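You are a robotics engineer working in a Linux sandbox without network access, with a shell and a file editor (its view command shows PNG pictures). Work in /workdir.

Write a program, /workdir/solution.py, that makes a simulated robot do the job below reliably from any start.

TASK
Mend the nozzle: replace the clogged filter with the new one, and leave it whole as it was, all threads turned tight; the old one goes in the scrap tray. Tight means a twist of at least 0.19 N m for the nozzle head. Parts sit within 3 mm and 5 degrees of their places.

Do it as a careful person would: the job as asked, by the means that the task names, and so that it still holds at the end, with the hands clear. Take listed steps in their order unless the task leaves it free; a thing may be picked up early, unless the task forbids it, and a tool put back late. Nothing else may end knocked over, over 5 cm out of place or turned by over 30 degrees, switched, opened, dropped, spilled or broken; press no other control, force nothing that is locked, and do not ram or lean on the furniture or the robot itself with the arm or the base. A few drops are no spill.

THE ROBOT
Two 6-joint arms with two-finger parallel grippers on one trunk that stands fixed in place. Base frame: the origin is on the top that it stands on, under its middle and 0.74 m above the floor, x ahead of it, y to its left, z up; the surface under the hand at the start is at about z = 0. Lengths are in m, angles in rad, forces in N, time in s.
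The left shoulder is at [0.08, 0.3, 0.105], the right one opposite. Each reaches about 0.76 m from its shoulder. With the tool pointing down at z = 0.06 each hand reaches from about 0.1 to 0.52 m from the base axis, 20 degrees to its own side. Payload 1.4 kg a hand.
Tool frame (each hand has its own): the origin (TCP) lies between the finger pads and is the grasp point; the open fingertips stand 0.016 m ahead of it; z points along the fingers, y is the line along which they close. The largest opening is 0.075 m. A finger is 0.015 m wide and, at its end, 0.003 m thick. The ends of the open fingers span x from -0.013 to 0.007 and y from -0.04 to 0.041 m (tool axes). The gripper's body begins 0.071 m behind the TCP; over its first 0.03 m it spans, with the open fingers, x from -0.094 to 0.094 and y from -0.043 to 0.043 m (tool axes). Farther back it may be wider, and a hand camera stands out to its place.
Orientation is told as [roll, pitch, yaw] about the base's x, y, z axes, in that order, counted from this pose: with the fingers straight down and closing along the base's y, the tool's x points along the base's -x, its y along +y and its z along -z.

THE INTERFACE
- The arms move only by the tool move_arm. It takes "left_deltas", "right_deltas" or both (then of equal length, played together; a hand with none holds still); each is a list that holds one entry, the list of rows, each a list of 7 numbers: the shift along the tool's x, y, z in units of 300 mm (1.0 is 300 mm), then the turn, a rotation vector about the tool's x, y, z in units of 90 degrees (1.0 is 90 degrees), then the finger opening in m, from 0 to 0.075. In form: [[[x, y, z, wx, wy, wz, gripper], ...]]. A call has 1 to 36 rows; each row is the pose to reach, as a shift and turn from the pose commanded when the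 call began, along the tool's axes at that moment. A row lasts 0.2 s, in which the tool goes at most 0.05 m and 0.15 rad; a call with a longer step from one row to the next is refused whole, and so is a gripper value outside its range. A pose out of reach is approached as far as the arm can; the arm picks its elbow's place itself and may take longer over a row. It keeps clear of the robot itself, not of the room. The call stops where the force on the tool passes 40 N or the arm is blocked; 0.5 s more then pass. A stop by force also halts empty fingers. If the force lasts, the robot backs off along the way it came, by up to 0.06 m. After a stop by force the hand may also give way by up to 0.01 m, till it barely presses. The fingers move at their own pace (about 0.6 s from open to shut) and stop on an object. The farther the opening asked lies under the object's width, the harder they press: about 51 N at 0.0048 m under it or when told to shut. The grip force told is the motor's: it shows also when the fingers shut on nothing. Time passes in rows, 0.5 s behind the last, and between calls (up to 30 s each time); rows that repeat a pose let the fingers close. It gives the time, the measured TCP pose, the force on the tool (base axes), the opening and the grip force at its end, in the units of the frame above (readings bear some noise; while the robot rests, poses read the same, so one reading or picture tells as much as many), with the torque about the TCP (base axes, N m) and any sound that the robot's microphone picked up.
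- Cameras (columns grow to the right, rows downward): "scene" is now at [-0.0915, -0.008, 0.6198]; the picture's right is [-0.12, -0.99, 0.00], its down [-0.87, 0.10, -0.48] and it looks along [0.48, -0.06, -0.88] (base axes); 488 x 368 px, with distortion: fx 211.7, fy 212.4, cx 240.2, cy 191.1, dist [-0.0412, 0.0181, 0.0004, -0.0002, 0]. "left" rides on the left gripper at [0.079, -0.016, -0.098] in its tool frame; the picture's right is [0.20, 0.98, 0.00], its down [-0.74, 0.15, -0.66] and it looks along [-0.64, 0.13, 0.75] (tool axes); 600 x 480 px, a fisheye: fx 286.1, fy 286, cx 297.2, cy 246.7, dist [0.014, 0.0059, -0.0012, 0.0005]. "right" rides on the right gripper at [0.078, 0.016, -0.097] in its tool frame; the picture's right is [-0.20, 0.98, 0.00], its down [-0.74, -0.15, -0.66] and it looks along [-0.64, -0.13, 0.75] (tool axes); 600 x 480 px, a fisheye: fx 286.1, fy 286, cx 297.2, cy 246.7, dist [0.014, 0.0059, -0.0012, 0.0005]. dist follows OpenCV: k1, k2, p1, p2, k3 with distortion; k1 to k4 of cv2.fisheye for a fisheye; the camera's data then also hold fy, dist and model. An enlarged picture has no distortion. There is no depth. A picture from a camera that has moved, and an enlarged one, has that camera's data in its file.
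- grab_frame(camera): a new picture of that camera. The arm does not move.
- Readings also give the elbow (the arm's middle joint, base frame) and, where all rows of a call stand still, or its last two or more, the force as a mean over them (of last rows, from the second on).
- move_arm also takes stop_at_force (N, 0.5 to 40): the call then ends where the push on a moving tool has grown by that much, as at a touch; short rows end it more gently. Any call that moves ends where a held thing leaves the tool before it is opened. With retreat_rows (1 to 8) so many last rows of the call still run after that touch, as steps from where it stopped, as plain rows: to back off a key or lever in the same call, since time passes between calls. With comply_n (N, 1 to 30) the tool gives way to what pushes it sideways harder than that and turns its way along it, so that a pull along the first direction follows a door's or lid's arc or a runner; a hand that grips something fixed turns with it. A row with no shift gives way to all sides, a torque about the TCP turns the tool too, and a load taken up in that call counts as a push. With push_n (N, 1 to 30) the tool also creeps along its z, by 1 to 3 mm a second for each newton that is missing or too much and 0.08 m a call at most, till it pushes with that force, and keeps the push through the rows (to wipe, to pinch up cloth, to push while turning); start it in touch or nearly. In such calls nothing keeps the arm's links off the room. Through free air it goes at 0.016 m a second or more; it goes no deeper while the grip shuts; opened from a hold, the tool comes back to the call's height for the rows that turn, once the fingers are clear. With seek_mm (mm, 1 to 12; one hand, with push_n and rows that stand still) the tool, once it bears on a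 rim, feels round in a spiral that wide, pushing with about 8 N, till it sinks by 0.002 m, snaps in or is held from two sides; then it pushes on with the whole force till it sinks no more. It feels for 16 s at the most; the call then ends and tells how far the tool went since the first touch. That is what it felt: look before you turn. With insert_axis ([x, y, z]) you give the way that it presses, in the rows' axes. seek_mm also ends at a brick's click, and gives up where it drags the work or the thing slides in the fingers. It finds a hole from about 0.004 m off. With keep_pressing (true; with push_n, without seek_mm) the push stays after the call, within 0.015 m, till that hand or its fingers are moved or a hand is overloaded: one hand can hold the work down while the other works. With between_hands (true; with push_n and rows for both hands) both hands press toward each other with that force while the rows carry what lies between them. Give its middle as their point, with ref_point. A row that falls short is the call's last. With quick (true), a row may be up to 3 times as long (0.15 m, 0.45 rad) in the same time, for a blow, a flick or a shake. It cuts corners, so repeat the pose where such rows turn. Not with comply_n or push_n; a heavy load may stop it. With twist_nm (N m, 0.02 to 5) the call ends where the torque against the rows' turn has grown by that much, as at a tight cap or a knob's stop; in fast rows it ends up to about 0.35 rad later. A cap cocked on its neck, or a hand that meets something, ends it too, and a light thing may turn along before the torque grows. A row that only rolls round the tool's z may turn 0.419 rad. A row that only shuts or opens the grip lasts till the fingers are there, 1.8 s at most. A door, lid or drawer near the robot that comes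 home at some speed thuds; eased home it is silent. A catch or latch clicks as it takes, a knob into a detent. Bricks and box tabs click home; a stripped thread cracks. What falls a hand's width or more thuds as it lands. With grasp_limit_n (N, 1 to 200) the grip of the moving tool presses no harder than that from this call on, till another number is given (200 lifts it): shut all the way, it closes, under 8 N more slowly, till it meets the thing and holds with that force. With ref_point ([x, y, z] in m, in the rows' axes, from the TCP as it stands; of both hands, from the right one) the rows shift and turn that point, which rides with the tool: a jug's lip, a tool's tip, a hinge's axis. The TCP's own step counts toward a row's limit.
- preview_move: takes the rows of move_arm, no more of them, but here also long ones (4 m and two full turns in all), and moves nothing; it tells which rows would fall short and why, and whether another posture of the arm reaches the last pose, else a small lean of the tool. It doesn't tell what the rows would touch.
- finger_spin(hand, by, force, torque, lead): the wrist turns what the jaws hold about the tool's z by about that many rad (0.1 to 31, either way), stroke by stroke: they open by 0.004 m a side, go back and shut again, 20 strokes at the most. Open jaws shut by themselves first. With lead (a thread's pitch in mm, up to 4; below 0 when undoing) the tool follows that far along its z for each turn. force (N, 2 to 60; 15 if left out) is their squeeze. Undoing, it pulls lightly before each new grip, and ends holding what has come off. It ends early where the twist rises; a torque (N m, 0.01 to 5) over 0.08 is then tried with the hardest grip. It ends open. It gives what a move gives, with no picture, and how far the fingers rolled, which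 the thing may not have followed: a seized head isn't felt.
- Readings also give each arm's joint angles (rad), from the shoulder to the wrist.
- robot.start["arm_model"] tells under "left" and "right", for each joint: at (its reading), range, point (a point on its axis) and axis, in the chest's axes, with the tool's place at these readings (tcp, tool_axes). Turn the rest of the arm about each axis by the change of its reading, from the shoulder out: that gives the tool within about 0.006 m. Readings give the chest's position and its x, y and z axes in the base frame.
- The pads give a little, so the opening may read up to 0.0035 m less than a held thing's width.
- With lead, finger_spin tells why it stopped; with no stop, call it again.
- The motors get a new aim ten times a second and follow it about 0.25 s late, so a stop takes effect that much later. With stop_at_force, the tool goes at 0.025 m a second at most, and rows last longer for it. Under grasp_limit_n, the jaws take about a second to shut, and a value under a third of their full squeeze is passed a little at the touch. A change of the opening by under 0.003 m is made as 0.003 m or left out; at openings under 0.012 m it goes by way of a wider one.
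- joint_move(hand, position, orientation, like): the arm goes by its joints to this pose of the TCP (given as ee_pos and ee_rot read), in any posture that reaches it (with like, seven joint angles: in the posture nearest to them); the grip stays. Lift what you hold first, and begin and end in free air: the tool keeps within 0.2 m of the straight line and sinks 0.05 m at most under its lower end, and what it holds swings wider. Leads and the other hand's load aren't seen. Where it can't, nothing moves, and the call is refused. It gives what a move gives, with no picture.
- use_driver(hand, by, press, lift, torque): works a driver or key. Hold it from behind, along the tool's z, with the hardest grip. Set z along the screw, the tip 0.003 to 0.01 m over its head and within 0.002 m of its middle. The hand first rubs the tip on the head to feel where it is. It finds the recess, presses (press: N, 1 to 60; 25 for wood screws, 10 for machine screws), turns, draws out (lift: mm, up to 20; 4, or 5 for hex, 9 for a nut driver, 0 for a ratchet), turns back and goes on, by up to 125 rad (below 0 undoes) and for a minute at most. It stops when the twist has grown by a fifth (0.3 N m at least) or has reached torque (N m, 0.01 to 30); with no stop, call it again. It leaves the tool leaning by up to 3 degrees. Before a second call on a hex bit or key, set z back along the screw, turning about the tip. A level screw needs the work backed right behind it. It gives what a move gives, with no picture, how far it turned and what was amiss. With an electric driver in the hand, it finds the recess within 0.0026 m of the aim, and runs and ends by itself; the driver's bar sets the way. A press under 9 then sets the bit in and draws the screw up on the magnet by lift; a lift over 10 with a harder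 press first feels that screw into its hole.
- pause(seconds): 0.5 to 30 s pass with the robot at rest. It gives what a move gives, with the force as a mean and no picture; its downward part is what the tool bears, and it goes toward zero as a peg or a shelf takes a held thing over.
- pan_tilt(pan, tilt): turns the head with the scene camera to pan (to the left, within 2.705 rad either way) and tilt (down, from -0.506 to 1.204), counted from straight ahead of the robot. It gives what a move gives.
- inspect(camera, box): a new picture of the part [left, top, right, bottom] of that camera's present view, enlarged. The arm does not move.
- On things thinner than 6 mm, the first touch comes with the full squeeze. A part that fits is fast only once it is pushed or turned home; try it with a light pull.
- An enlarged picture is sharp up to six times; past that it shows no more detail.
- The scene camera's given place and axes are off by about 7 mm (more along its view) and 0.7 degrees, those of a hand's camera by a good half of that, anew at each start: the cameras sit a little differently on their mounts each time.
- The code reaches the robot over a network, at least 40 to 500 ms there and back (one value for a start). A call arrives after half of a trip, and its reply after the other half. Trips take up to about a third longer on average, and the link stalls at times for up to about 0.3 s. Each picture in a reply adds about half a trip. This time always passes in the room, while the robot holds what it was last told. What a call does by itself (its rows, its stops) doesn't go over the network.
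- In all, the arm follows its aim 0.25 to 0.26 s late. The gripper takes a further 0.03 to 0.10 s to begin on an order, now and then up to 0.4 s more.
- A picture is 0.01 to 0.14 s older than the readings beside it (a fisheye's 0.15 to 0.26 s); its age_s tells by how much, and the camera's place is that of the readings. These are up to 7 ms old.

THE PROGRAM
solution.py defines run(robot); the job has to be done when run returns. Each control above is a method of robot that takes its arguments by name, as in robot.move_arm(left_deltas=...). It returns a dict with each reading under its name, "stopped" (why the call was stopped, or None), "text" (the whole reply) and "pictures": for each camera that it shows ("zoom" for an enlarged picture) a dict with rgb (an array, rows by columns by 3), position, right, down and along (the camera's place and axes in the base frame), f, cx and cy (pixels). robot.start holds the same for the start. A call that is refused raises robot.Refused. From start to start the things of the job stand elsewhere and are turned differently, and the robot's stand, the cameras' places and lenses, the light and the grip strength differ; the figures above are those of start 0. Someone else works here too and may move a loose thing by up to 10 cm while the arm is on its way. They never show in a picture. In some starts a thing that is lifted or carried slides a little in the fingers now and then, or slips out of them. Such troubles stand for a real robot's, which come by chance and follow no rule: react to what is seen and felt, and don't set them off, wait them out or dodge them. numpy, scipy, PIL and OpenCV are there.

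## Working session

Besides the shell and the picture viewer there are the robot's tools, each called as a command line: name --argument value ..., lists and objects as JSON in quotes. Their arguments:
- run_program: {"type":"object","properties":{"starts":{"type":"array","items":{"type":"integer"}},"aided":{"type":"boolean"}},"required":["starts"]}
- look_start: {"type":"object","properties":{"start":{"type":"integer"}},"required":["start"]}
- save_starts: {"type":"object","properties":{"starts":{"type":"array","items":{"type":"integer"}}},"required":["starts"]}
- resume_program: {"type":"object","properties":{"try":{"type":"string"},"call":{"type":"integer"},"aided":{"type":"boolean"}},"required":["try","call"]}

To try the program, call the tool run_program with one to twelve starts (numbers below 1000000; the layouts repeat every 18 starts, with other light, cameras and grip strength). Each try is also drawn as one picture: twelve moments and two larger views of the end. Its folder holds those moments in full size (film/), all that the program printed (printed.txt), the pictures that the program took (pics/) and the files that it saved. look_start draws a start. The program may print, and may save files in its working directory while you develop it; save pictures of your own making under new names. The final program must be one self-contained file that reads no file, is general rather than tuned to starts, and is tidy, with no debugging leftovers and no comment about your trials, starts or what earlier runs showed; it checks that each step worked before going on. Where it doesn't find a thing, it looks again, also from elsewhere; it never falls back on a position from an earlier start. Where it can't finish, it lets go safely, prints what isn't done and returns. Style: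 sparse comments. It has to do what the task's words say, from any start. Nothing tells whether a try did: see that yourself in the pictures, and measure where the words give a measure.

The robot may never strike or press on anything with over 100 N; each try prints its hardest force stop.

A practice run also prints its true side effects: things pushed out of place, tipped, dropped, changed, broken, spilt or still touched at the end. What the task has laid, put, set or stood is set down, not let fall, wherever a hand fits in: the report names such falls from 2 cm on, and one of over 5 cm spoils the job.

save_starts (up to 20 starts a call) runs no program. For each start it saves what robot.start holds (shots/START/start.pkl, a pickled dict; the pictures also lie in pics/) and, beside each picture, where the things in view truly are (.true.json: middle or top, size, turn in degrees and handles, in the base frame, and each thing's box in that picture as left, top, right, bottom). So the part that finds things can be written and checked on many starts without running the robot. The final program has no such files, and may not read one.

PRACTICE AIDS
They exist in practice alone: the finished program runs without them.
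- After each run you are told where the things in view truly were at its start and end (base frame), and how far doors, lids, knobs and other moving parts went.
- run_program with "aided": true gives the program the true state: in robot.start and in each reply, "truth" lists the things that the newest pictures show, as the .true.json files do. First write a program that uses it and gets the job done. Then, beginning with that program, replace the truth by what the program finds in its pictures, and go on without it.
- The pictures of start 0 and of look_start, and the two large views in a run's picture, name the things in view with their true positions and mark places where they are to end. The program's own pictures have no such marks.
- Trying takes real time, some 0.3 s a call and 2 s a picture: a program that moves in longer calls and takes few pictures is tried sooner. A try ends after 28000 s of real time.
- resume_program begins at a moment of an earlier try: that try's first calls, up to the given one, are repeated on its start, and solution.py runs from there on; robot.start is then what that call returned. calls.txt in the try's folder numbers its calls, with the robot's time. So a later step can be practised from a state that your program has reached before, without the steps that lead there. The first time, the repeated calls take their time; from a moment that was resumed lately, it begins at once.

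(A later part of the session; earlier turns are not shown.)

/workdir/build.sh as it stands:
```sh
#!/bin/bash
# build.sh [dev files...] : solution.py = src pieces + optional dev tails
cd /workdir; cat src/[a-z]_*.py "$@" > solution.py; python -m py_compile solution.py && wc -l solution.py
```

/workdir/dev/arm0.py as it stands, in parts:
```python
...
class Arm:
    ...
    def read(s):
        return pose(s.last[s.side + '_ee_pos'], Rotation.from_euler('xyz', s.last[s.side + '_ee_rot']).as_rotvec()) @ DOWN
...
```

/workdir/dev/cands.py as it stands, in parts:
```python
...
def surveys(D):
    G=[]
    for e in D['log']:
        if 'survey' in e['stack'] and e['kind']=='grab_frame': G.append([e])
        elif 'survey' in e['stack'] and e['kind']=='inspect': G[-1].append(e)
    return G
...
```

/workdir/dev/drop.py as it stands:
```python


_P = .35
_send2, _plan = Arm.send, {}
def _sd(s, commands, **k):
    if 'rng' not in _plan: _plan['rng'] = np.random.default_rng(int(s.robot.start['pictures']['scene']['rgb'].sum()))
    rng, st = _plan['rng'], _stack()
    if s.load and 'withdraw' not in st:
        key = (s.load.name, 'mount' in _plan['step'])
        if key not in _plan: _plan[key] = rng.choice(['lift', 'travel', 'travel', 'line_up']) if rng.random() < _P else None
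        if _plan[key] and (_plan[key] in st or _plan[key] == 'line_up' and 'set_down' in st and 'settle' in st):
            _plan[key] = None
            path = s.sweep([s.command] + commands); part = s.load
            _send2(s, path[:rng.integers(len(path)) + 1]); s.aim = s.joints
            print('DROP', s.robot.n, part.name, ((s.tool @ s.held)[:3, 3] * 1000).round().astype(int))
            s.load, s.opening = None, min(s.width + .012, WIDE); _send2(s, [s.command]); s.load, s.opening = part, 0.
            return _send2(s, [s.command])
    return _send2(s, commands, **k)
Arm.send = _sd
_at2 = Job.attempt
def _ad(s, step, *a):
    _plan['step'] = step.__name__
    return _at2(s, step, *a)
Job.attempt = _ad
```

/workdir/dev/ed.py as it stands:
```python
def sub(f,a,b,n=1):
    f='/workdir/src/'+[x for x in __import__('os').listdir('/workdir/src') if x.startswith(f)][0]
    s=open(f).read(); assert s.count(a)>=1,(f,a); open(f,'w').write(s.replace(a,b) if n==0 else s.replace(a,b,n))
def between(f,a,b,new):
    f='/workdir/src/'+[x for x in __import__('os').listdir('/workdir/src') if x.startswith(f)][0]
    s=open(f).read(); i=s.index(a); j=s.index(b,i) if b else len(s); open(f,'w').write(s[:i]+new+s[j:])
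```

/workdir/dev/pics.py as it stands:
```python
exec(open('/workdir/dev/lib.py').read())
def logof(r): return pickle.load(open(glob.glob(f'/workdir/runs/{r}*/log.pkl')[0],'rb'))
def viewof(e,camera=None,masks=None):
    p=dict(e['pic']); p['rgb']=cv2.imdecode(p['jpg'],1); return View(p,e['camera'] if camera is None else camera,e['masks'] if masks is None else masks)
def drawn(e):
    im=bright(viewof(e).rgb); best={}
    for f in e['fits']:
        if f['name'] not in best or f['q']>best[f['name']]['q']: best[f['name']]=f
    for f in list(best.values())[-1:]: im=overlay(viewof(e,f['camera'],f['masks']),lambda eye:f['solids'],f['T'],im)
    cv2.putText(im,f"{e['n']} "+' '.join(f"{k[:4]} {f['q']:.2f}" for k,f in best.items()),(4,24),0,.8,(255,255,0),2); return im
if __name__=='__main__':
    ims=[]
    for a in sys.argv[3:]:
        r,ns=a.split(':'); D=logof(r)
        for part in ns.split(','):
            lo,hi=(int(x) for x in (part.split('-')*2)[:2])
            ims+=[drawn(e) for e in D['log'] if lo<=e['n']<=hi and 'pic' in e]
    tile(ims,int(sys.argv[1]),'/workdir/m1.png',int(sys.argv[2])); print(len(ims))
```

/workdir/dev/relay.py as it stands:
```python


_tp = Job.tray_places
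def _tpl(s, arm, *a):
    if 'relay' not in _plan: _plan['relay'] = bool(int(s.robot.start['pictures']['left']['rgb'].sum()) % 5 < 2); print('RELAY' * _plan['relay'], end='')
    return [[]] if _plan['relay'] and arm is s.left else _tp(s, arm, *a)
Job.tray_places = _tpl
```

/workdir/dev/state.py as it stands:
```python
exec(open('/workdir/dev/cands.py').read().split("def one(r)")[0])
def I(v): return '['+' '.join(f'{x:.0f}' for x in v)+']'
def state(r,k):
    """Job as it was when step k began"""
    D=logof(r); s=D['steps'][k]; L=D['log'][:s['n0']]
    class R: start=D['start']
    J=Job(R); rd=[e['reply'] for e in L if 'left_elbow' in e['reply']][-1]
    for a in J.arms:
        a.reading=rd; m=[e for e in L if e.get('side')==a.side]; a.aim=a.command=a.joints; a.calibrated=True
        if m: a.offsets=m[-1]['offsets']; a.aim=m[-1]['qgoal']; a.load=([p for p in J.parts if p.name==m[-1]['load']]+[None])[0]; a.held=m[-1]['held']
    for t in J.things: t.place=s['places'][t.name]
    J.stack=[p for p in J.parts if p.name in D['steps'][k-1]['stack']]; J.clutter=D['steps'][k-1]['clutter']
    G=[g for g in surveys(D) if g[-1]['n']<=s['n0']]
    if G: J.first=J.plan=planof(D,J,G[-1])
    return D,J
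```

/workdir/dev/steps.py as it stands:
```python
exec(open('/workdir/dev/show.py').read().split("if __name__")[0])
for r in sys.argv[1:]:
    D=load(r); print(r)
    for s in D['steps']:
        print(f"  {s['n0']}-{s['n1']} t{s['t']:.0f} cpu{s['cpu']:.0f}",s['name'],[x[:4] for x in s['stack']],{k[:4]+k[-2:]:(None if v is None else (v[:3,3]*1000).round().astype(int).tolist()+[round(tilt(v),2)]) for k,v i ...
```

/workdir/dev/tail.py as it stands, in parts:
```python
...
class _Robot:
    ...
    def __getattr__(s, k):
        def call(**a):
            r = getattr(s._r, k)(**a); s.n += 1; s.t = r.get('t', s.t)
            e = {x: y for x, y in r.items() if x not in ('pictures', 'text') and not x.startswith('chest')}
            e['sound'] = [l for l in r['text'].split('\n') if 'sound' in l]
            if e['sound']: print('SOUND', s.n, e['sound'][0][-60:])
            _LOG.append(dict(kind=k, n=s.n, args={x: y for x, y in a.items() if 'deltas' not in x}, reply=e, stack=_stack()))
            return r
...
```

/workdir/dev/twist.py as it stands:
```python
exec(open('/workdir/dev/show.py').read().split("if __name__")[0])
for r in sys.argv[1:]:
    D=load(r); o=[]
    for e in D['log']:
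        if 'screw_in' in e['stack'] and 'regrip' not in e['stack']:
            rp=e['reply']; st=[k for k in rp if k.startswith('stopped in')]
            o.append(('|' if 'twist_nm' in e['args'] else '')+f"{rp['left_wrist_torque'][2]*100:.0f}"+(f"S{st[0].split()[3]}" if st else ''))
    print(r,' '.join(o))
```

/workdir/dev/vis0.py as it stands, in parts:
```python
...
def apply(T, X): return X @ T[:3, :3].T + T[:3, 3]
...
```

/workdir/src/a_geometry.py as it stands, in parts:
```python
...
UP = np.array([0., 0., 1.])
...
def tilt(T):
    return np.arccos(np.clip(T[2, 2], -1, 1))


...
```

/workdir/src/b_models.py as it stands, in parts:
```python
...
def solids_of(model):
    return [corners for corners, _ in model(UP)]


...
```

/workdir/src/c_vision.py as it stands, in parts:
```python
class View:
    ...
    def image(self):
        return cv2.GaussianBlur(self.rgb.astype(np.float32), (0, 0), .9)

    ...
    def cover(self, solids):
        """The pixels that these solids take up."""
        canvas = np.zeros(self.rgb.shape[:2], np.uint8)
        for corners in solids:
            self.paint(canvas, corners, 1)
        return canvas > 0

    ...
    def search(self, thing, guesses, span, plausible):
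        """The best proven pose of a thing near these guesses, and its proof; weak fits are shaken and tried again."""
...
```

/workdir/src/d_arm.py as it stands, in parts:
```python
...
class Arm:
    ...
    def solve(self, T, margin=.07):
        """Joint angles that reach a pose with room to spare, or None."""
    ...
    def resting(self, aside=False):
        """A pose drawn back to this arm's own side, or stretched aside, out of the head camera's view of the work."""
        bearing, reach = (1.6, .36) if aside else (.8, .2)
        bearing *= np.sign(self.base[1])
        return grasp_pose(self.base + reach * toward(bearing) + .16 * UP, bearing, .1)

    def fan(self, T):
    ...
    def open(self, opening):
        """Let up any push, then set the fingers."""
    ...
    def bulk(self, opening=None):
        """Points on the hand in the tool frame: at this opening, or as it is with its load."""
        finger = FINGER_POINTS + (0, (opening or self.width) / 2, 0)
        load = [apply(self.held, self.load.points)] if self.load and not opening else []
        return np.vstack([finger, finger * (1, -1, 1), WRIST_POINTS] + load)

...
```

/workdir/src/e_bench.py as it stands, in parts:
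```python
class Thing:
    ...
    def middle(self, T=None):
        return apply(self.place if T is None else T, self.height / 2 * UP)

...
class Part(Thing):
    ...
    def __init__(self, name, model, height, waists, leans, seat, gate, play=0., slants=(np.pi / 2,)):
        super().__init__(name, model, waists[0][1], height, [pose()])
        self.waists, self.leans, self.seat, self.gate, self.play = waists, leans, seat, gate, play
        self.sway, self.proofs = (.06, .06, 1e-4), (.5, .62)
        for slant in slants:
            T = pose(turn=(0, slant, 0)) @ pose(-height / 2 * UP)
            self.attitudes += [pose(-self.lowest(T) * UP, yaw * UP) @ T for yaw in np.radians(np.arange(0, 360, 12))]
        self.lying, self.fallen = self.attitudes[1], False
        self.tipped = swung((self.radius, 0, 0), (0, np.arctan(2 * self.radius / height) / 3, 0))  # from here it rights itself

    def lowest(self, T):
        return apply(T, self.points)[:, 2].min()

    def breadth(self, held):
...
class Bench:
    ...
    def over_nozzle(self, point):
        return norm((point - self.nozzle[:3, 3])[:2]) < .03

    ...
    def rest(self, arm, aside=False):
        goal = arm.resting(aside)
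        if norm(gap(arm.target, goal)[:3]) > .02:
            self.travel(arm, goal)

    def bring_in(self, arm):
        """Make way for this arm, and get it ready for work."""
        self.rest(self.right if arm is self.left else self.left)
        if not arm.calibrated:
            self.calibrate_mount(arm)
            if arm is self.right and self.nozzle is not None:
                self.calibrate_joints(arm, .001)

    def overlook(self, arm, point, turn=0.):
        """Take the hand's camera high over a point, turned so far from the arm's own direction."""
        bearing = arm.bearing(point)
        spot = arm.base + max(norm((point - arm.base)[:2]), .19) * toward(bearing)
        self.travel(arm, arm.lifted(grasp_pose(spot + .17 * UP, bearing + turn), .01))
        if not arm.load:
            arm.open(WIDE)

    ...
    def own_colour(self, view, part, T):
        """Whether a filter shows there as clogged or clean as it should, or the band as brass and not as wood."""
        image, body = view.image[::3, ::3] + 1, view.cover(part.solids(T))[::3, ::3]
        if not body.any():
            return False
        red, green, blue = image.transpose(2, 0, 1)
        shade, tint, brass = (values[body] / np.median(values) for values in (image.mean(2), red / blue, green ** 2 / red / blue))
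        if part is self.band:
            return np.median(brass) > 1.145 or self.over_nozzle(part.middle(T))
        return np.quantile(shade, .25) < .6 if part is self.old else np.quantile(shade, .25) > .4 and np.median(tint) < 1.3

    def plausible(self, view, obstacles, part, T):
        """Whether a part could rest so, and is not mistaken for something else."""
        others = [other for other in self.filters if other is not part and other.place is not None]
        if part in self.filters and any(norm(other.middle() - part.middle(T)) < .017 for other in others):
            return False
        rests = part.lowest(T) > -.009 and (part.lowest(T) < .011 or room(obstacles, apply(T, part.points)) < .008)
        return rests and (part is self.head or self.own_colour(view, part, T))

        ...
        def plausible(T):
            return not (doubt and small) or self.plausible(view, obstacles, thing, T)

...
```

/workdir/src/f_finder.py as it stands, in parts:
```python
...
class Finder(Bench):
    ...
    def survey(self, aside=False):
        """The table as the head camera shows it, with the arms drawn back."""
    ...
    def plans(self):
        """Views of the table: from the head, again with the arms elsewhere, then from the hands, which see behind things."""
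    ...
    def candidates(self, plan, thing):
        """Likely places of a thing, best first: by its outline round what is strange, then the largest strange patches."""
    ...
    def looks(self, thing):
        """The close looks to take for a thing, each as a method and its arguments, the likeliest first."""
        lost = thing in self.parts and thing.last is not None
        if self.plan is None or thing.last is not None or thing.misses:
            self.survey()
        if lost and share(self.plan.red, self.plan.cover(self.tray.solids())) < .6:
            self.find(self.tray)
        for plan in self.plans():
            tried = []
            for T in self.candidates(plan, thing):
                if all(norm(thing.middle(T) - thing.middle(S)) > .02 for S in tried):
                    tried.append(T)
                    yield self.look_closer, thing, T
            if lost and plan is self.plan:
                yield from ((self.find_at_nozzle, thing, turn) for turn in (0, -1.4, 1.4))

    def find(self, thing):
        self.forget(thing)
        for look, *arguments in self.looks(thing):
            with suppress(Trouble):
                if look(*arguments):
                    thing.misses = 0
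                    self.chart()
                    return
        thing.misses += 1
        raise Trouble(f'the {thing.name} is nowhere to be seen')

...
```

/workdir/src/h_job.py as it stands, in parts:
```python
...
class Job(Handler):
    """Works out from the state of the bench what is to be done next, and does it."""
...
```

```bash
cd /workdir; export OMP_NUM_THREADS=1; cat > /tmp/e.py <<'E'
exec(open('/workdir/dev/ed.py').read())
sub('d','''        bearing, reach = (1.6, .36) if aside else (.8, .2)
''','''        bearing, reach, lean = (1.55, .4, .7) if aside else (.8, .2, .1)
''')
sub('d',".16 * UP, bearing, .1)\n",".16 * UP, bearing, lean)\n")
between('f',"        for plan in self.plans():","    def find(self, thing)",'''        tried = []
        for count, plan in enumerate(self.plans()):
            for T in self.candidates(plan, thing):
                if all(norm(thing.middle(T) - thing.middle(S)) > .02 for S in tried):
                    tried.append(T)
                    yield self.look_closer, thing, T
            if lost and not count:
                yield from ((self.find_at_nozzle, thing, turn) for turn in (0, -1.4, 1.4))

''')
E
python /tmp/e.py; python - <<'E'
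s=open('/workdir/dev/tail.py').read()
s=s.replace("            r = getattr(s._r, k)(**a);","            if _tm.process_time() > 1300: raise RuntimeError('cpu cap')\n            r = getattr(s._r, k)(**a);")
open('/workdir/dev/tail.py','w').write(s)
E
cat > /tmp/a.py <<'E'
exec(open('/workdir/dev/state.py').read())
D,J=state('028_start63',7)
for a in J.arms: print(a.solve(a.resting(True)), a.solve(a.resting()), apply(a.resting(True),a.bulk()).min(0))
# colour veto against the logged doubtful looks
for r,ns in (('028_start62',(74,76,124,126)),('028_start66',(649,651,720,917,1399,686)),('028_start60',(1027,1444)),('023_start26',(73,81,83)),('027_start51',(94,598))):
    D=logof(r)
    for n in ns:
        e=D['log'][n-1]; s=e['see']; v=viewof(e); J.fixture.place=s['nozzle']; G=list(s['guesses'].astype(float))
        ob=KDTree(np.zeros((1,3))+9) if not J.over_nozzle(J.band.middle(G[0])) else KDTree(apply(s['nozzle'],J.fixture.points))
        T,q=v.search(J.band,G,s['span'],lambda T:J.plausible(v,ob,J.band,T))
        print(r,n,'%.2f'%q,I(J.band.middle(T)*1000),'%.2f'%tilt(T))
E
time python /tmp/a.py
```

```text
[-1.54985124  0.00216548  1.77267337  0.64658416  1.57266822  0.03928787] [-0.79986175 -0.19082325  1.81225915  1.39998703  1.57268049  0.03927178] [0.00559806 0.50859084 0.1483451 ]
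[-1.55003047e+00  3.40989870e-03  1.77297008e+00  6.65171046e-01
  1.57072095e+00 -6.47007414e-05] [-8.00077126e-01 -1.89476851e-01  1.81240352e+00  1.41862292e+00
  1.57077658e+00 -1.36879944e-04] [-0.00333671 -0.72550829  0.1483451 ]
028_start62 74 0.82 [224 243 21] 0.00
028_start62 76 0.73 [223 243 21] 0.01
028_start62 124 0.00 [295 72 29] 1.56
028_start62 126 0.00 [295 60 30] 1.56
028_start66 649 0.70 [386 664 23] 1.56
028_start66 651 0.78 [387 661 26] 1.59
028_start66 720 0.79 [387 660 25] 1.59
028_start66 917 0.00 [222 -37 30] 1.54
028_start66 1399 0.00 [223 -37 30] 1.58
028_start66 686 0.00 [404 -602 26] 1.57
028_start60 1027 0.00 [276 61 27] 1.55
028_start60 1444 0.93 [173 396 24] 1.57
023_start26 73 0.69 [267 285 24] 1.60
023_start26 81 0.60 [266 287 25] 1.54
023_start26 83 0.66 [269 286 24] 1.58
027_start51 94 0.99 [324 355 21] 0.01
027_start51 598 0.66 [311 207 85] 0.02
real	3m2.968s
user	3m0.713s
sys	0m12.346s
```

```bash
cd /workdir; export OMP_NUM_THREADS=1; python dev/pics.py 4 400 023_start26:73,81,83 028_start66:649,651,720 028_start60:1444 028_start66:714
```

```text
8
```

View /workdir/m1.png

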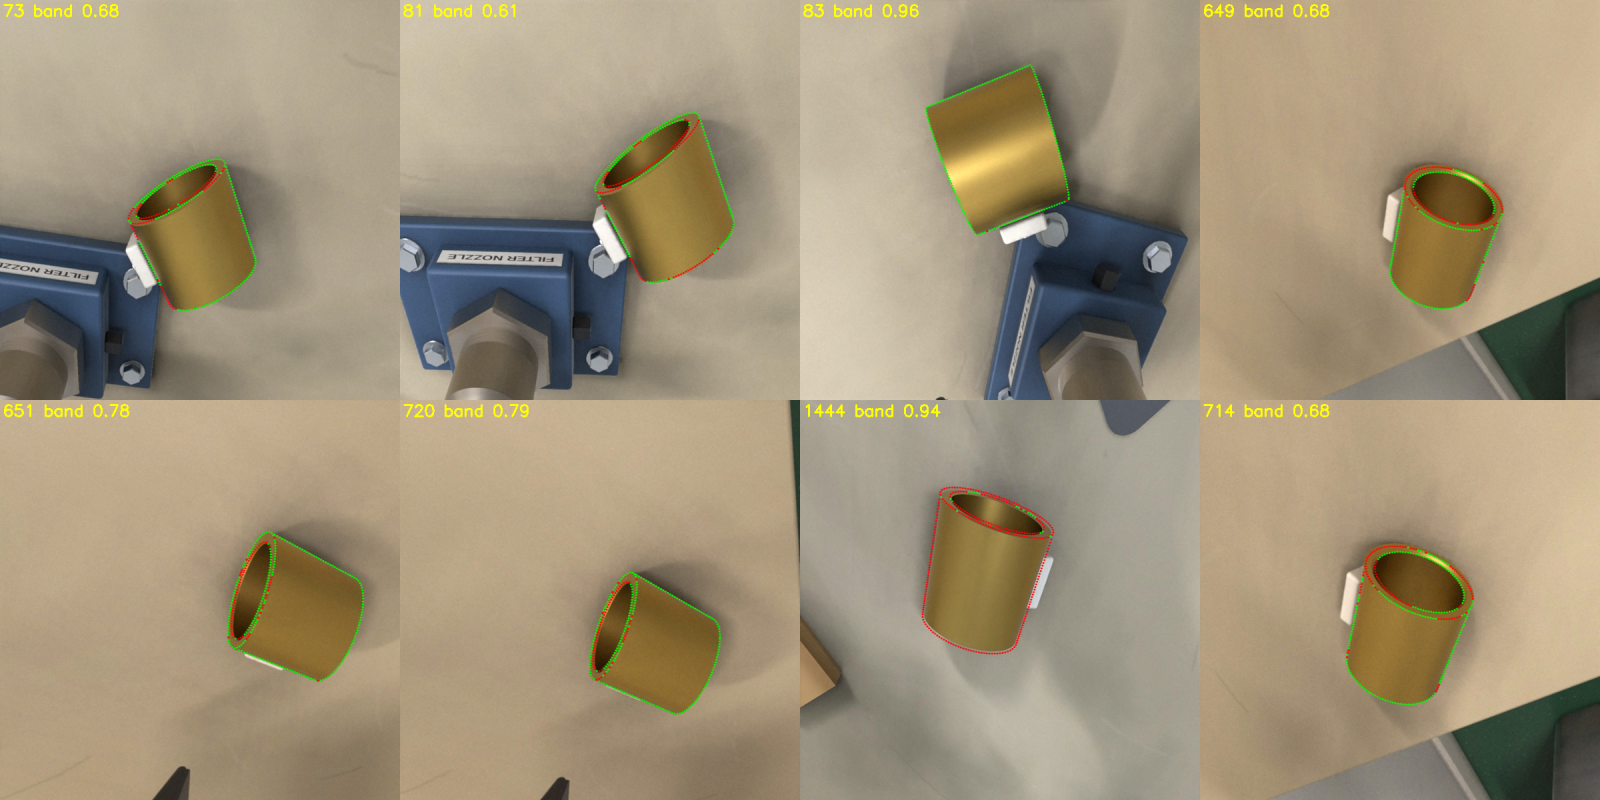

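```bash
cd /workdir; export OMP_NUM_THREADS=1; cat > /tmp/e.py <<'E'
exec(open('/workdir/dev/ed.py').read())
sub('e',"        self.sway, self.proofs = (.06, .06, 1e-4), (.5, .62)\n","        self.sway, self.proofs, self.body = (.06, .06, 1e-4), (.5, .62), self.points\n")
sub('e',"        return apply(T, self.points)[:, 2].min()\n","        return apply(T, self.body)[:, 2].min()\n")
E
python /tmp/e.py; sed -i "s/^for r,ns in .*/for r,ns in (('023_start26',(81,83)),('028_start66',(649,))):/" /tmp/a.py; python /tmp/a.py | tail -3; grep -n "lowest\|\.points" src/*.py | cut -c1-170
```

```text
023_start26 81 0.91 [267 288 22] 1.57
023_start26 83 0.97 [269 287 23] 1.57
028_start66 649 0.70 [386 664 23] 1.56
src/d_arm.py:25:        self.axes, self.points = axes / norm(axes, axis=1, keepdims=True), points + chest
src/d_arm.py:27:                                for axis, point in zip(self.axes, self.points)])
src/d_arm.py:29:        self.base = self.points[0] * [1, 1, 0]
src/d_arm.py:66:        axes, points = (np.einsum('nij,nj->ni', links[:, :3, :3], vectors) for vectors in (self.axes, self.points))
src/d_arm.py:210:        load = [apply(self.held, self.load.points)] if self.load and not opening else []
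src/d_arm.py:217:        joints = ball + self.base, ball + self.points[1], 1.5 * ball + elbow, ball + wrist
src/e_bench.py:8:        self.points = shell(solids_of(model), .004)
src/e_bench.py:29:        self.sway, self.proofs, self.body = (.06, .06, 1e-4), (.5, .62), self.points
src/e_bench.py:32:            self.attitudes += [pose(-self.lowest(T) * UP, yaw * UP) @ T for yaw in np.radians(np.arange(0, 360, 12))]
src/e_bench.py:36:    def lowest(self, T):
src/e_bench.py:66:        self.fixture.points = shell(solids_of(nozzle_model(0)), .004)
src/e_bench.py:67:        self.tray.points = self.tray.points[abs(self.tray.points[:, :2]).max(1) > .051]
src/e_bench.py:68:        self.band.points = shell(solids_of(terminal_model), .004)
src/e_bench.py:112:        things = [apply(thing.place, thing.points) for thing in self.standing() if thing is not apart]
src/e_bench.py:236:        rests = part.lowest(T) > -.009 and (part.lowest(T) < .011 or room(obstacles, apply(T, part.points)) < .008)
src/e_bench.py:263:            ray, height = thing.middle(T) - view.camera[:3, 3], thing.lowest(T) - .004 * self.over_tray(thing.middle(T))
src/f_finder.py:231:        others = [apply(thing.place, thing.points) for thing in self.standing() if thing is not part]
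src/g_handler.py:55:            if above_table(hand) < min(part.lowest(place), .004) or norm(hand[:, :2], axis=1).min() < berth:
src/g_handler.py:78:        top = max(apply(part.place, part.points)[:, 2].max(), self.top() * self.over_nozzle(part.middle()))
src/g_handler.py:191:        obstacles, points, body = self.obstacles(arm, part), arm.bulk(SHUT), apply(part.place, part.points)
src/h_job.py:114:        return self.old.place is not None and self.over_tray(self.old.middle()) and self.old.lowest(self.old.place) < .024
```

```bash
cd /workdir; export OMP_NUM_THREADS=1; cat > /tmp/a.py <<'E'
exec(open('/workdir/dev/state.py').read())
import collections
C=collections.defaultdict(list)
for p in sorted(glob.glob('/workdir/runs/02[1-8]*/log.pkl')):
    r=p.split('/')[-2]; D=logof(r)
    for e in D['log']:
        if 'see' in e and e['see']['thing']=='nozzle head' and e['fits'] and e['see']['proof'] and max(e['see']['proof'])>.5:
            f=e['fits'][0]; v=viewof(e); T=f['T']
            body=v.cover([apply(T,c) for c in solids_of(head_model)])[::3,::3]; im=v.image[::3,::3]+1
            t=im[...,0]/im[...,2]; s=im.mean(2)
            C[(bool(e['see']['ok']),bool(e['see']['doubt']))].append((np.median(t[body])/np.median(t),np.quantile(s[body],.25)/np.median(s),max(e['see']['proof']),r,e['n']))
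for k,v in C.items():
    v.sort(); a=np.array([x[:3] for x in v]); print(k,len(v),'tint',np.quantile(a[:,0],[0,.05,.5,.95,1]).round(2),'shade',np.quantile(a[:,1],[0,.05,.5,1]).round(2),'q',np.quantile(a[:,2],[0,.1,.5,1]).round(2),[(round(float(x[0]),2),round(float(x[2]),2),x[3],x[4]) for x in v[-3:]])
E
python /tmp/a.py
```

```text
(True, False) 275 tint [0.94 0.96 1.   1.11 1.17] shade [0.4  0.52 0.67 0.92] q [0.64 0.76 0.82 0.92] [(1.15, 0.87, '028_start66', 475), (1.16, 0.73, '027_start54', 83), (1.17, 0.72, '027_start58', 261)]
(True, True) 49 tint [0.93 0.93 0.97 1.04 1.06] shade [0.38 0.5  0.65 0.96] q [0.65 0.69 0.79 0.88] [(1.05, 0.71, '028_start66', 419), (1.06, 0.72, '023_start33', 256), (1.06, 0.65, '028_start66', 423)]
```

```bash
cd /workdir; export OMP_NUM_THREADS=1; cat > /tmp/e.py <<'E'
exec(open('/workdir/dev/ed.py').read())
sub('e','''        """Whether a filter shows there as clogged or clean as it should, or the band as brass and not as wood."""''','''        """Whether a part would show its own colour there: brass, the dark of a clogged filter, or clean steel."""''')
sub('e',"        return np.quantile(shade, .25) < .6 if part is self.old else np.quantile(shade, .25) > .4 and np.median(tint) < 1.3\n",
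"""        if part is self.old:
            return np.quantile(shade, .25) < .6
        return np.median(tint) < 1.3 and (part is self.head or np.quantile(shade, .25) > .4)
""")
sub('e',"return rests and (part is self.head or self.own_colour(view, part, T))","return rests and self.own_colour(view, part, T)")
E
python /tmp/e.py
./build.sh dev/tail.py dev/drop.py dev/relay.py
```

```text
1703 solution.py
```

run_program --starts '[60,62,63,65,66]' --aided true

```text
start 60: the program ran to its end; ended at 912 s after 440 calls; force stops 0; side effects: none; picture: runs/029_start60/film.png
truly, at the start (base frame, m): filter middle [0.285, 0.307, 0.025], turned -101.0 degrees; heater band middle [0.269, 0.205, 0.084], turned -90.0 degrees; nozzle head middle [0.265, 0.205, 0.107], turned -90.0 degrees; scrap tray top [0.18, -0.047, 0.004], turned -108.0 degrees; nozzle leaflet middle [0.496, 0.324, 0.133], turned -88.0 degrees; cup rail middle [0.35, -0.37, 0.032], turned -90.0 degrees; cup rail middle [0.28, -0.37, 0.032], turned -90.0 degrees; thumb nut middle [0.21, -0.335, 0.008], turned -90.0 degrees; thumb nut middle [0.21, -0.405, 0.008], turned -90.0 degrees; filter block middle [0.235, 0.065, 0.009], turned -90.0 degrees; gripper leaflet middle [0.589, -0.565, 0.133], turned -90.0 degrees; scrap tray middle [0.18, -0.047, 0.015], turned -108.0 degrees
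truly, at the end (base frame, m): filter middle [0.265, 0.205, 0.079], turned -121.0 degrees; heater band middle [0.269, 0.205, 0.084], turned -90.0 degrees; nozzle head middle [0.265, 0.205, 0.107], turned -30.0 degrees; clogged filter middle [0.179, -0.055, 0.029], turned -138.0 degrees; scrap tray top [0.18, -0.047, 0.004], turned -108.0 degrees; thumb nut middle [0.21, -0.405, 0.008], turned -90.0 degrees; cup rail middle [0.28, -0.37, 0.032], turned -90.0 degrees; thumb nut middle [0.21, -0.335, 0.008], turned -90.0 degrees; cup rail middle [0.35, -0.37, 0.032], turned -90.0 degrees; nozzle leaflet middle [0.498, 0.324, 0.133], turned -88.0 degrees; parts block middle [0.215, -0.77, 0.009], turned -90.0 degrees; peg board middle [0.34, -0.77, 0.008], turned -90.0 degrees; filter block middle [0.235, 0.065, 0.009], turned -90.0 degrees; gripper leaflet middle [0.589, -0.565, 0.133], turned -90.0 degrees; scrap tray middle [0.18, -0.047, 0.015], turned -108.0 degrees
RELAYTrouble: the left arm did not get there: stopped in row 4 (left hand): the held thing left the tool; the commanded pose is now the measured one.
  at 143 scrap
calls 440 cpu 201 MB 234

start 62: the program ran to its end; ended at 1370 s after 559 calls; force stops 0; side effects: none; picture: runs/029_start62/film.png
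truly, at the start (base frame, m): filter middle [0.385, 0.08, 0.025], turned 63.0 degrees; heater band middle [0.319, 0.205, 0.084], turned -90.0 degrees; nozzle head middle [0.315, 0.205, 0.107], turned -90.0 degrees; scrap tray top [0.368, -0.088, 0.004], turned -102.0 degrees; cup rail middle [0.4, -0.37, 0.032], turned -90.0 degrees; cup rail middle [0.33, -0.37, 0.032], turned -90.0 degrees; thumb nut middle [0.26, -0.335, 0.008], turned -90.0 degrees; nozzle leaflet middle [0.579, 0.317, 0.133], turned -75.0 degrees; thumb nut middle [0.26, -0.405, 0.008], turned -90.0 degrees; scrap tray middle [0.368, -0.088, 0.015], turned -102.0 degrees; filter block middle [0.285, 0.065, 0.009], turned -90.0 degrees; gripper leaflet middle [0.639, -0.565, 0.133], turned -90.0 degrees
truly, at the end (base frame, m): filter middle [0.315, 0.205, 0.079], turned 58.0 degrees; heater band middle [0.319, 0.205, 0.084], turned -90.0 degrees; nozzle head middle [0.315, 0.205, 0.107], turned -35.0 degrees; clogged filter middle [0.362, -0.094, 0.029], turned -143.0 degrees; scrap tray top [0.368, -0.088, 0.004], turned -102.0 degrees; thumb nut middle [0.26, -0.405, 0.008], turned -90.0 degrees; thumb nut middle [0.26, -0.335, 0.008], turned -90.0 degrees; cup rail middle [0.33, -0.37, 0.032], turned -90.0 degrees; cup rail middle [0.4, -0.37, 0.032], turned -90.0 degrees; parts block middle [0.265, -0.77, 0.009], turned -90.0 degrees; peg board middle [0.39, -0.77, 0.008], turned -90.0 degrees; nozzle leaflet middle [0.579, 0.317, 0.133], turned -75.0 degrees; filter block middle [0.285, 0.065, 0.009], turned -90.0 degrees; scrap tray middle [0.368, -0.088, 0.015], turned -102.0 degrees
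DROP 49 heater band [297 359  63]
Trouble: the heater band slipped from the fingers.
  at 51 park heater band
RELAYDROP 162 clogged filter [328 205  89]
Trouble: the clogged filter slipped from the fingers.
  at 164 scrap
DROP 280 new filter [329 206  87]
Trouble: the new filter slipped from the fingers.
  at 282 mount new filter
Trouble: the new filter is not where it was.
  at 313 mount new filter
calls 559 cpu 374 MB 300

start 63: the program ran to its end; ended at 1159 s after 514 calls; force stops 0; side effects: none; picture: runs/029_start63/film.png
truly, at the start (base frame, m): filter middle [0.33, -0.039, 0.025], turned 96.0 degrees; heater band middle [0.319, 0.105, 0.084], turned -90.0 degrees; nozzle head middle [0.315, 0.105, 0.107], turned -90.0 degrees; scrap tray top [0.304, -0.201, 0.004], turned -55.0 degrees; scrap tray middle [0.304, -0.201, 0.015], turned -55.0 degrees; cup rail middle [0.4, -0.47, 0.032], turned -90.0 degrees; cup rail middle [0.33, -0.47, 0.032], turned -90.0 degrees; thumb nut middle [0.26, -0.435, 0.008], turned -90.0 degrees; thumb nut middle [0.26, -0.505, 0.008], turned -90.0 degrees; nozzle leaflet middle [0.587, 0.077, 0.133], turned -100.0 degrees; filter block middle [0.285, -0.035, 0.009], turned -90.0 degrees; gripper leaflet middle [0.639, -0.665, 0.133], turned -90.0 degrees
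truly, at the end (base frame, m): heater band middle [0.319, 0.105, 0.084], turned -90.0 degrees; nozzle head middle [0.315, 0.105, 0.107], turned -31.0 degrees; clogged filter middle [0.298, -0.204, 0.029], turned -141.0 degrees; scrap tray top [0.304, -0.201, 0.004], turned -55.0 degrees; thumb nut middle [0.26, -0.435, 0.008], turned -90.0 degrees; thumb nut middle [0.26, -0.505, 0.008], turned -90.0 degrees; cup rail middle [0.33, -0.47, 0.032], turned -90.0 degrees; cup rail middle [0.4, -0.47, 0.032], turned -90.0 degrees; scrap tray middle [0.304, -0.201, 0.015], turned -55.0 degrees; filter block middle [0.285, -0.035, 0.009], turned -90.0 degrees
DROP 67 heater band [301 260  13]
RELAYDROP 439 heater band [300 262 137]
Trouble: the heater band slipped from the fingers.
  at 441 mount heater band
calls 514 cpu 220 MB 259

start 65: the program ran to its end; ended at 1242 s after 640 calls; force stops 0; side effects: none; picture: runs/029_start65/film.png
truly, at the start (base frame, m): filter middle [0.471, 0.146, 0.025], turned -70.0 degrees; heater band middle [0.319, 0.155, 0.084], turned -90.0 degrees; nozzle head middle [0.315, 0.155, 0.107], turned -90.0 degrees; scrap tray top [0.381, -0.146, 0.004], turned -64.0 degrees; cup rail middle [0.4, -0.42, 0.032], turned -90.0 degrees; cup rail middle [0.33, -0.42, 0.032], turned -90.0 degrees; scrap tray middle [0.381, -0.146, 0.015], turned -64.0 degrees; thumb nut middle [0.26, -0.385, 0.008], turned -90.0 degrees; thumb nut middle [0.26, -0.455, 0.008], turned -90.0 degrees; nozzle leaflet middle [0.612, 0.062, 0.133], turned -92.0 degrees; filter block middle [0.285, 0.015, 0.009], turned -90.0 degrees; gripper leaflet middle [0.639, -0.615, 0.133], turned -90.0 degrees
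truly, at the end (base frame, m): filter middle [0.315, 0.155, 0.079], turned 23.0 degrees; heater band middle [0.319, 0.155, 0.084], turned -90.0 degrees; nozzle head middle [0.315, 0.155, 0.107], turned -24.0 degrees; clogged filter middle [0.379, -0.151, 0.029], turned -175.0 degrees; scrap tray top [0.381, -0.146, 0.004], turned -64.0 degrees; thumb nut middle [0.26, -0.455, 0.008], turned -90.0 degrees; thumb nut middle [0.26, -0.385, 0.008], turned -90.0 degrees; cup rail middle [0.33, -0.42, 0.032], turned -90.0 degrees; cup rail middle [0.4, -0.42, 0.032], turned -90.0 degrees; scrap tray middle [0.381, -0.146, 0.015], turned -64.0 degrees; parts block middle [0.265, -0.82, 0.009], turned -90.0 degrees
RELAYDROP 220 new filter [465 153  35]
Trouble: the new filter slipped from the fingers.
  at 222 mount new filter
Trouble: the left arm did not get there: stopped in row 5 (left hand): the held thing left the tool; the commanded pose is now the measured one.
  at 282 mount new filter
Trouble: the new filter is not where it was.
  at 291 mount new filter
DROP 389 nozzle head [380 221  99]
Trouble: the nozzle head slipped from the fingers.
  at 391 mount nozzle head
calls 640 cpu 332 MB 288

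start 66: the program ran to its end; ended at 1581 s after 745 calls; force stops 0; side effects: none; picture: runs/029_start66/film.png
truly, at the start (base frame, m): filter middle [0.398, -0.043, 0.025], turned 153.0 degrees; heater band middle [0.319, 0.105, 0.084], turned -90.0 degrees; nozzle head middle [0.315, 0.105, 0.107], turned -90.0 degrees; scrap tray top [0.402, -0.153, 0.004], turned -66.0 degrees; scrap tray middle [0.402, -0.153, 0.015], turned -66.0 degrees; cup rail middle [0.4, -0.47, 0.032], turned -90.0 degrees; cup rail middle [0.33, -0.47, 0.032], turned -90.0 degrees; thumb nut middle [0.26, -0.435, 0.008], turned -90.0 degrees; thumb nut middle [0.26, -0.505, 0.008], turned -90.0 degrees; filter block middle [0.285, -0.035, 0.009], turned -90.0 degrees; nozzle leaflet middle [0.614, -0.012, 0.133], turned -89.0 degrees; gripper leaflet middle [0.639, -0.665, 0.133], turned -90.0 degrees
truly, at the end (base frame, m): 
DROP 188 new filter [359  36 115]
Trouble: the new filter slipped from the fingers.
  at 190 mount new filter
DROP 336 nozzle head [301 112 121]
Trouble: the nozzle head slipped from the fingers.
  at 338 mount nozzle head
DROP 553 heater band [309 188 153]
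Trouble: the heater band slipped from the fingers.
  at 555 mount heater band
calls 745 cpu 524 MB 318
```

```bash
cd /workdir; export OMP_NUM_THREADS=1; python dev/steps.py 029_start66 | sed 's/np.float64//g' | cut -c1-150; ls runs/029_start66 runs/029_start66/film
```

```text
029_start66
  0-28 t59 cpu47 find nozzle ['clog', 'nozz', 'heat'] {'nozzle': None} 
  28-30 t70 cpu7 find scrap tray ['clog', 'nozz', 'heat'] {'scraay': None} 
  30-32 t95 cpu28 find new filter ['clog', 'nozz', 'heat'] {'cloger': [303, 115, 54, (0.0)], 'new er': None} 
  32-36 t104 cpu9 note_terminal ['clog', 'nozz', 'heat'] {} -0.006
  36-70 t177 cpu25 park heater band ['clog', 'nozz'] {'heatnd': [305, 117, 63, (0.01)]} -0.006
  70-144 t372 cpu10 park nozzle head ['clog'] {'nozzle': [303, 115, -1, (0.01)], 'nozzad': [304, 115, 73, (0.01)]} -0.006
  144-175 t424 cpu17 scrap [] {} -0.006
  175-190 t455 cpu8 mount new filter [] {'cloger': [392, -141, 7, (0.01)], 'new er': [392, -34, 2, (0.01)]} -0.006
  190-192 t457 cpu0 withdraw [] {} -0.006
  192-212 t482 cpu18 find new filter [] {'cloger': [392, -141, 7, (0.01)], 'new er': None} -0.006
  212-236 t552 cpu31 mount new filter [] {'cloger': [392, -141, 7, (0.01)], 'new er': [387, -12, 10, (1.5)]} -0.006
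  236-263 t593 cpu9 mount new filter [] {'cloger': [392, -141, 7, (0.01)], 'new er': [314, 386, 10, (1.56)]} -0.006
  263-319 t665 cpu10 mount new filter ['new '] {'cloger': [392, -141, 7, (0.01)], 'new er': [293, 370, 1, (0.05)]} -0.006
  319-338 t707 cpu8 mount nozzle head ['new '] {'nozzle': [302, 114, -1, (0.01)], 'nozzad': [405, 231, 1, (0.01)]} -0.006
  338-340 t710 cpu0 withdraw ['new '] {} -0.006
  340-379 t844 cpu100 find nozzle head ['new ', 'nozz'] {'nozzle': [302, 114, -1, (0.01)], 'nozzad': None} -0.006
  379-411 t913 cpu11 park nozzle head ['new '] {'nozzle': [303, 114, -1, (0.0)], 'nozzad': [303, 114, 82, (0.0)]} -0.006
  411-452 t971 cpu16 mount nozzle head ['new ', 'nozz'] {'nozzle': [303, 114, -1, (0.0)], 'nozzad': [407, 234, 1, (0.01)]} -0.006
  452-538 t1173 cpu10 tighten ['new ', 'nozz'] {} -0.006
  538-555 t1206 cpu3 mount heater band ['new ', 'nozz'] {'heatnd': [302, 275, 0, (0.01)]} -0.006
  555-557 t1208 cpu0 withdraw ['new ', 'nozz'] {} -0.006
  557-595 t1256 cpu38 find heater band ['new ', 'nozz'] {'heatnd': None} -0.006
  595-618 t1314 cpu22 mount heater band ['new ', 'nozz'] {'heatnd': [350, 295, 25, (1.58)]} -0.006
  618-670 t1384 cpu9 mount heater band ['new ', 'nozz', 'heat'] {'heatnd': [306, 274, 0, (0.04)]} -0.006
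  670-697 t1455 cpu30 align_band ['new ', 'nozz', 'heat'] {'heatnd': [305, 115, 62, (0.01)]} -0.006
  697-719 t1506 cpu23 align_band ['new ', 'nozz', 'heat'] {'heatnd': [306, 114, 65, (0.01)]} -0.006
  719-740 t1556 cpu25 align_band ['new ', 'nozz', 'heat'] {'heatnd': [305, 115, 61, (0.01)]} -0.006
  740-744 t1567 cpu8 align_band ['new ', 'nozz', 'heat'] {'heatnd': [305, 114, 62, (0.0)]} -0.006
  744-744 t1567 cpu0 let_go ['new ', 'nozz', 'heat'] {} -0.006
  744-745 t1581 cpu0 rest ['new ', 'nozz', 'heat'] {} -0.006
  745-745 t1581 cpu0 let_go ['new ', 'nozz', 'heat'] {} -0.006
  745-745 t1581 cpu0 rest ['new ', 'nozz', 'heat'] {} -0.006
runs/029_start66:
calls.txt
film
film.png
log.pkl
pics
printed.txt
solution.py

runs/029_start66/film:
00_0s.png
01_70s.png
02_139s.png
03_177s.png
04_268s.png
05_396s.png
06_572s.png
07_752s.png
08_1038s.png
09_1212s.png
10_1354s.png
11_1581s.png
```

View /workdir/runs/029_start66/film.png

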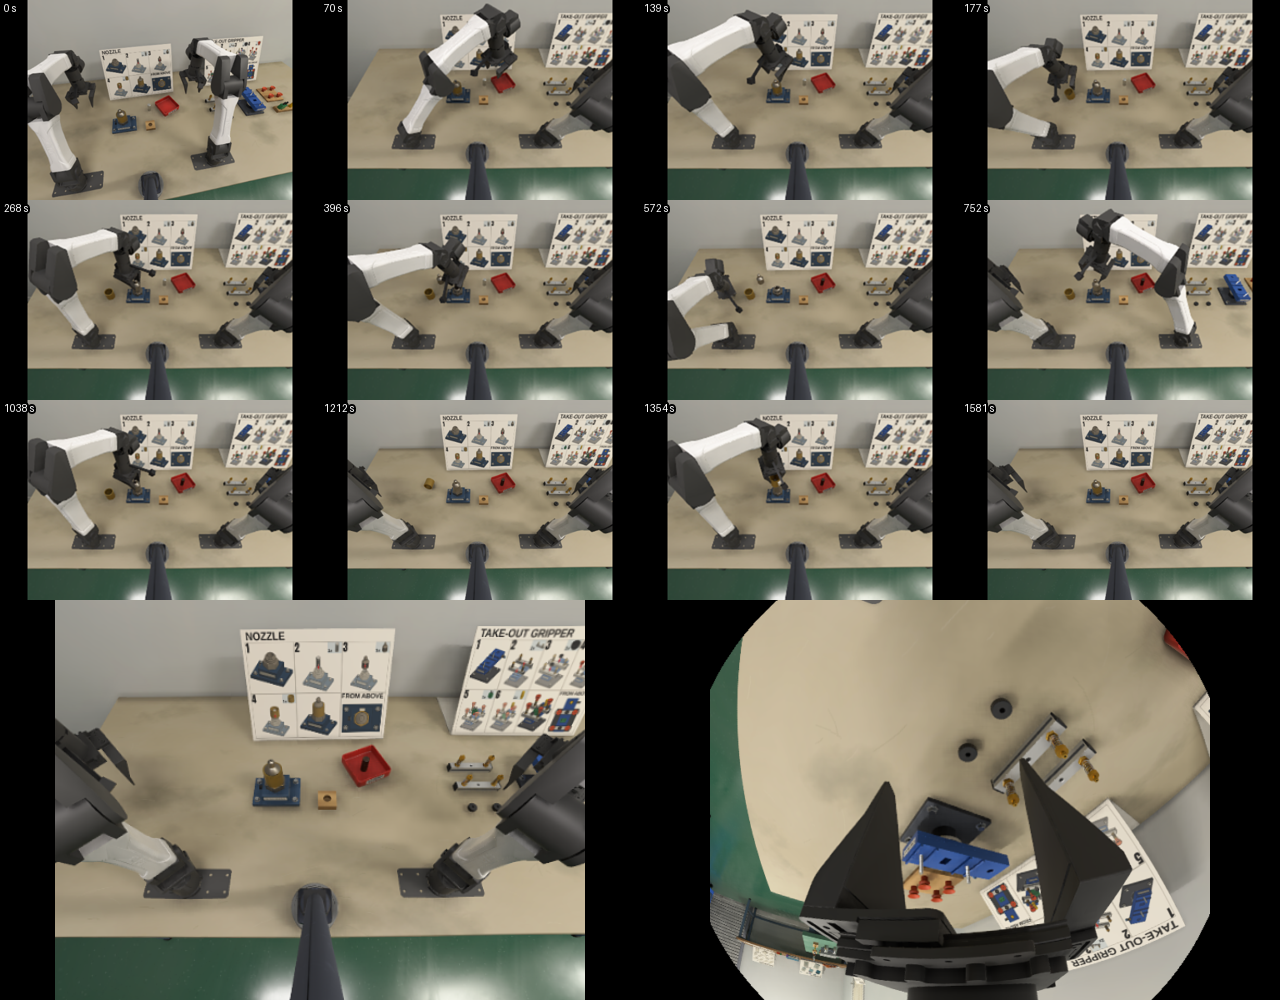

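```bash
cd /workdir; export OMP_NUM_THREADS=1; cat > /tmp/a.py <<'E'
exec(open('/workdir/dev/state.py').read())
for r in ('029_start60','029_start62','029_start63','029_start65','029_start66'):
    D=logof(r)
    print(r,'aside',[e['n'] for e in D['log'] if 'tool' in e and abs(e['tool'][1,3])>.62], 'surveys',[g[0]['n'] for g in surveys(D)])
last={}
for e in D['log']:
    for t in e['reply'].get('truth',[]) or []:
        if 'centre' in t: last[t['name']]=(e['n'],t['centre'],t.get('yaw'),t.get('tilt'))
print({k:v for k,v in last.items() if k in('filter','heater band','nozzle head','clogged filter')})
E
python /tmp/a.py; python dev/twist.py 029 2>&1 | tail -6 | cut -c1-200; tail -3 runs/029_start66/calls.txt | cut -c1-200
```

```text
029_start60 aside [] surveys [4]
029_start62 aside [] surveys [4, 56, 169, 287, 315]
029_start63 aside [] surveys [4, 445]
029_start65 aside [] surveys [4, 227, 293, 396]
029_start66 aside [] surveys [4, 194, 342, 559, 575]
{'filter': (444, [0.315, 0.105, 0.079], 19.0, 180), 'heater band': (444, [0.32, 0.265, 0.022], -60.0, 0), 'nozzle head': (444, [0.315, 0.105, 0.117], -114.0, 1), 'clogged filter': (444, [0.395, -0.148, 0.029], -118.0, 0)}
029 12 7 11 |10 7 10 12 |-1S3 12 5 12 |-6S22 13 11 11 |-9S11 9 11 3 |-2S24 6 11 13 |-7S3 12 13 9 |12 11 10 4 |-4S28 8 12 8 |5 10 10 9 |-7S6 11 8 13 |-6S3 11 6 12 |-11S21 7 13 14 |1S25 32 29 29 33 54
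743 1567.9 s inspect
744 1574.3 s inspect
745 1581.1 s move_arm
```

```bash
cd /workdir; cat > dev/probe_aside.py <<'E'


def run(robot):
    J = Job(robot)
    a = J.survey(); b = J.survey(aside=True)
    ims = [np.where(p.shown[..., None], p.rgb, p.rgb // 3) for p in (a, b)]
    cv2.imwrite('plans.png', np.vstack(ims)[..., ::-1])
    J.bring_in(J.left); J.overlook(J.left, np.array([.3, .1, 0])); J.rest(J.left)
E
./build.sh dev/probe_aside.py
```

```text
1602 solution.py
```

run_program --starts '[60]' --aided true

```text
start 60: the program ran to its end; ended at 39 s after 43 calls; force stops 0; side effects: none; picture: runs/030_start60/film.png
truly, at the start (base frame, m): filter middle [0.285, 0.307, 0.025], turned -101.0 degrees; heater band middle [0.269, 0.205, 0.084], turned -90.0 degrees; nozzle head middle [0.265, 0.205, 0.107], turned -90.0 degrees; scrap tray top [0.18, -0.047, 0.004], turned -108.0 degrees; nozzle leaflet middle [0.496, 0.324, 0.133], turned -88.0 degrees; cup rail middle [0.35, -0.37, 0.032], turned -90.0 degrees; cup rail middle [0.28, -0.37, 0.032], turned -90.0 degrees; thumb nut middle [0.21, -0.335, 0.008], turned -90.0 degrees; thumb nut middle [0.21, -0.405, 0.008], turned -90.0 degrees; filter block middle [0.235, 0.065, 0.009], turned -90.0 degrees; gripper leaflet middle [0.589, -0.565, 0.133], turned -90.0 degrees; scrap tray middle [0.18, -0.047, 0.015], turned -108.0 degrees
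truly, at the end (base frame, m): filter middle [0.285, 0.307, 0.025], turned -101.0 degrees; heater band middle [0.269, 0.205, 0.084], turned -90.0 degrees; nozzle head middle [0.265, 0.205, 0.107], turned -90.0 degrees; scrap tray top [0.18, -0.047, 0.004], turned -108.0 degrees; thumb nut middle [0.21, -0.405, 0.008], turned -90.0 degrees; cup rail middle [0.28, -0.37, 0.032], turned -90.0 degrees; thumb nut middle [0.21, -0.335, 0.008], turned -90.0 degrees; cup rail middle [0.35, -0.37, 0.032], turned -90.0 degrees; nozzle leaflet middle [0.496, 0.324, 0.133], turned -88.0 degrees; peg board middle [0.34, -0.77, 0.008], turned -90.0 degrees; gripper leaflet middle [0.589, -0.565, 0.133], turned -90.0 degrees; filter block middle [0.235, 0.065, 0.009], turned -90.0 degrees; scrap tray middle [0.18, -0.047, 0.015], turned -108.0 degrees
```

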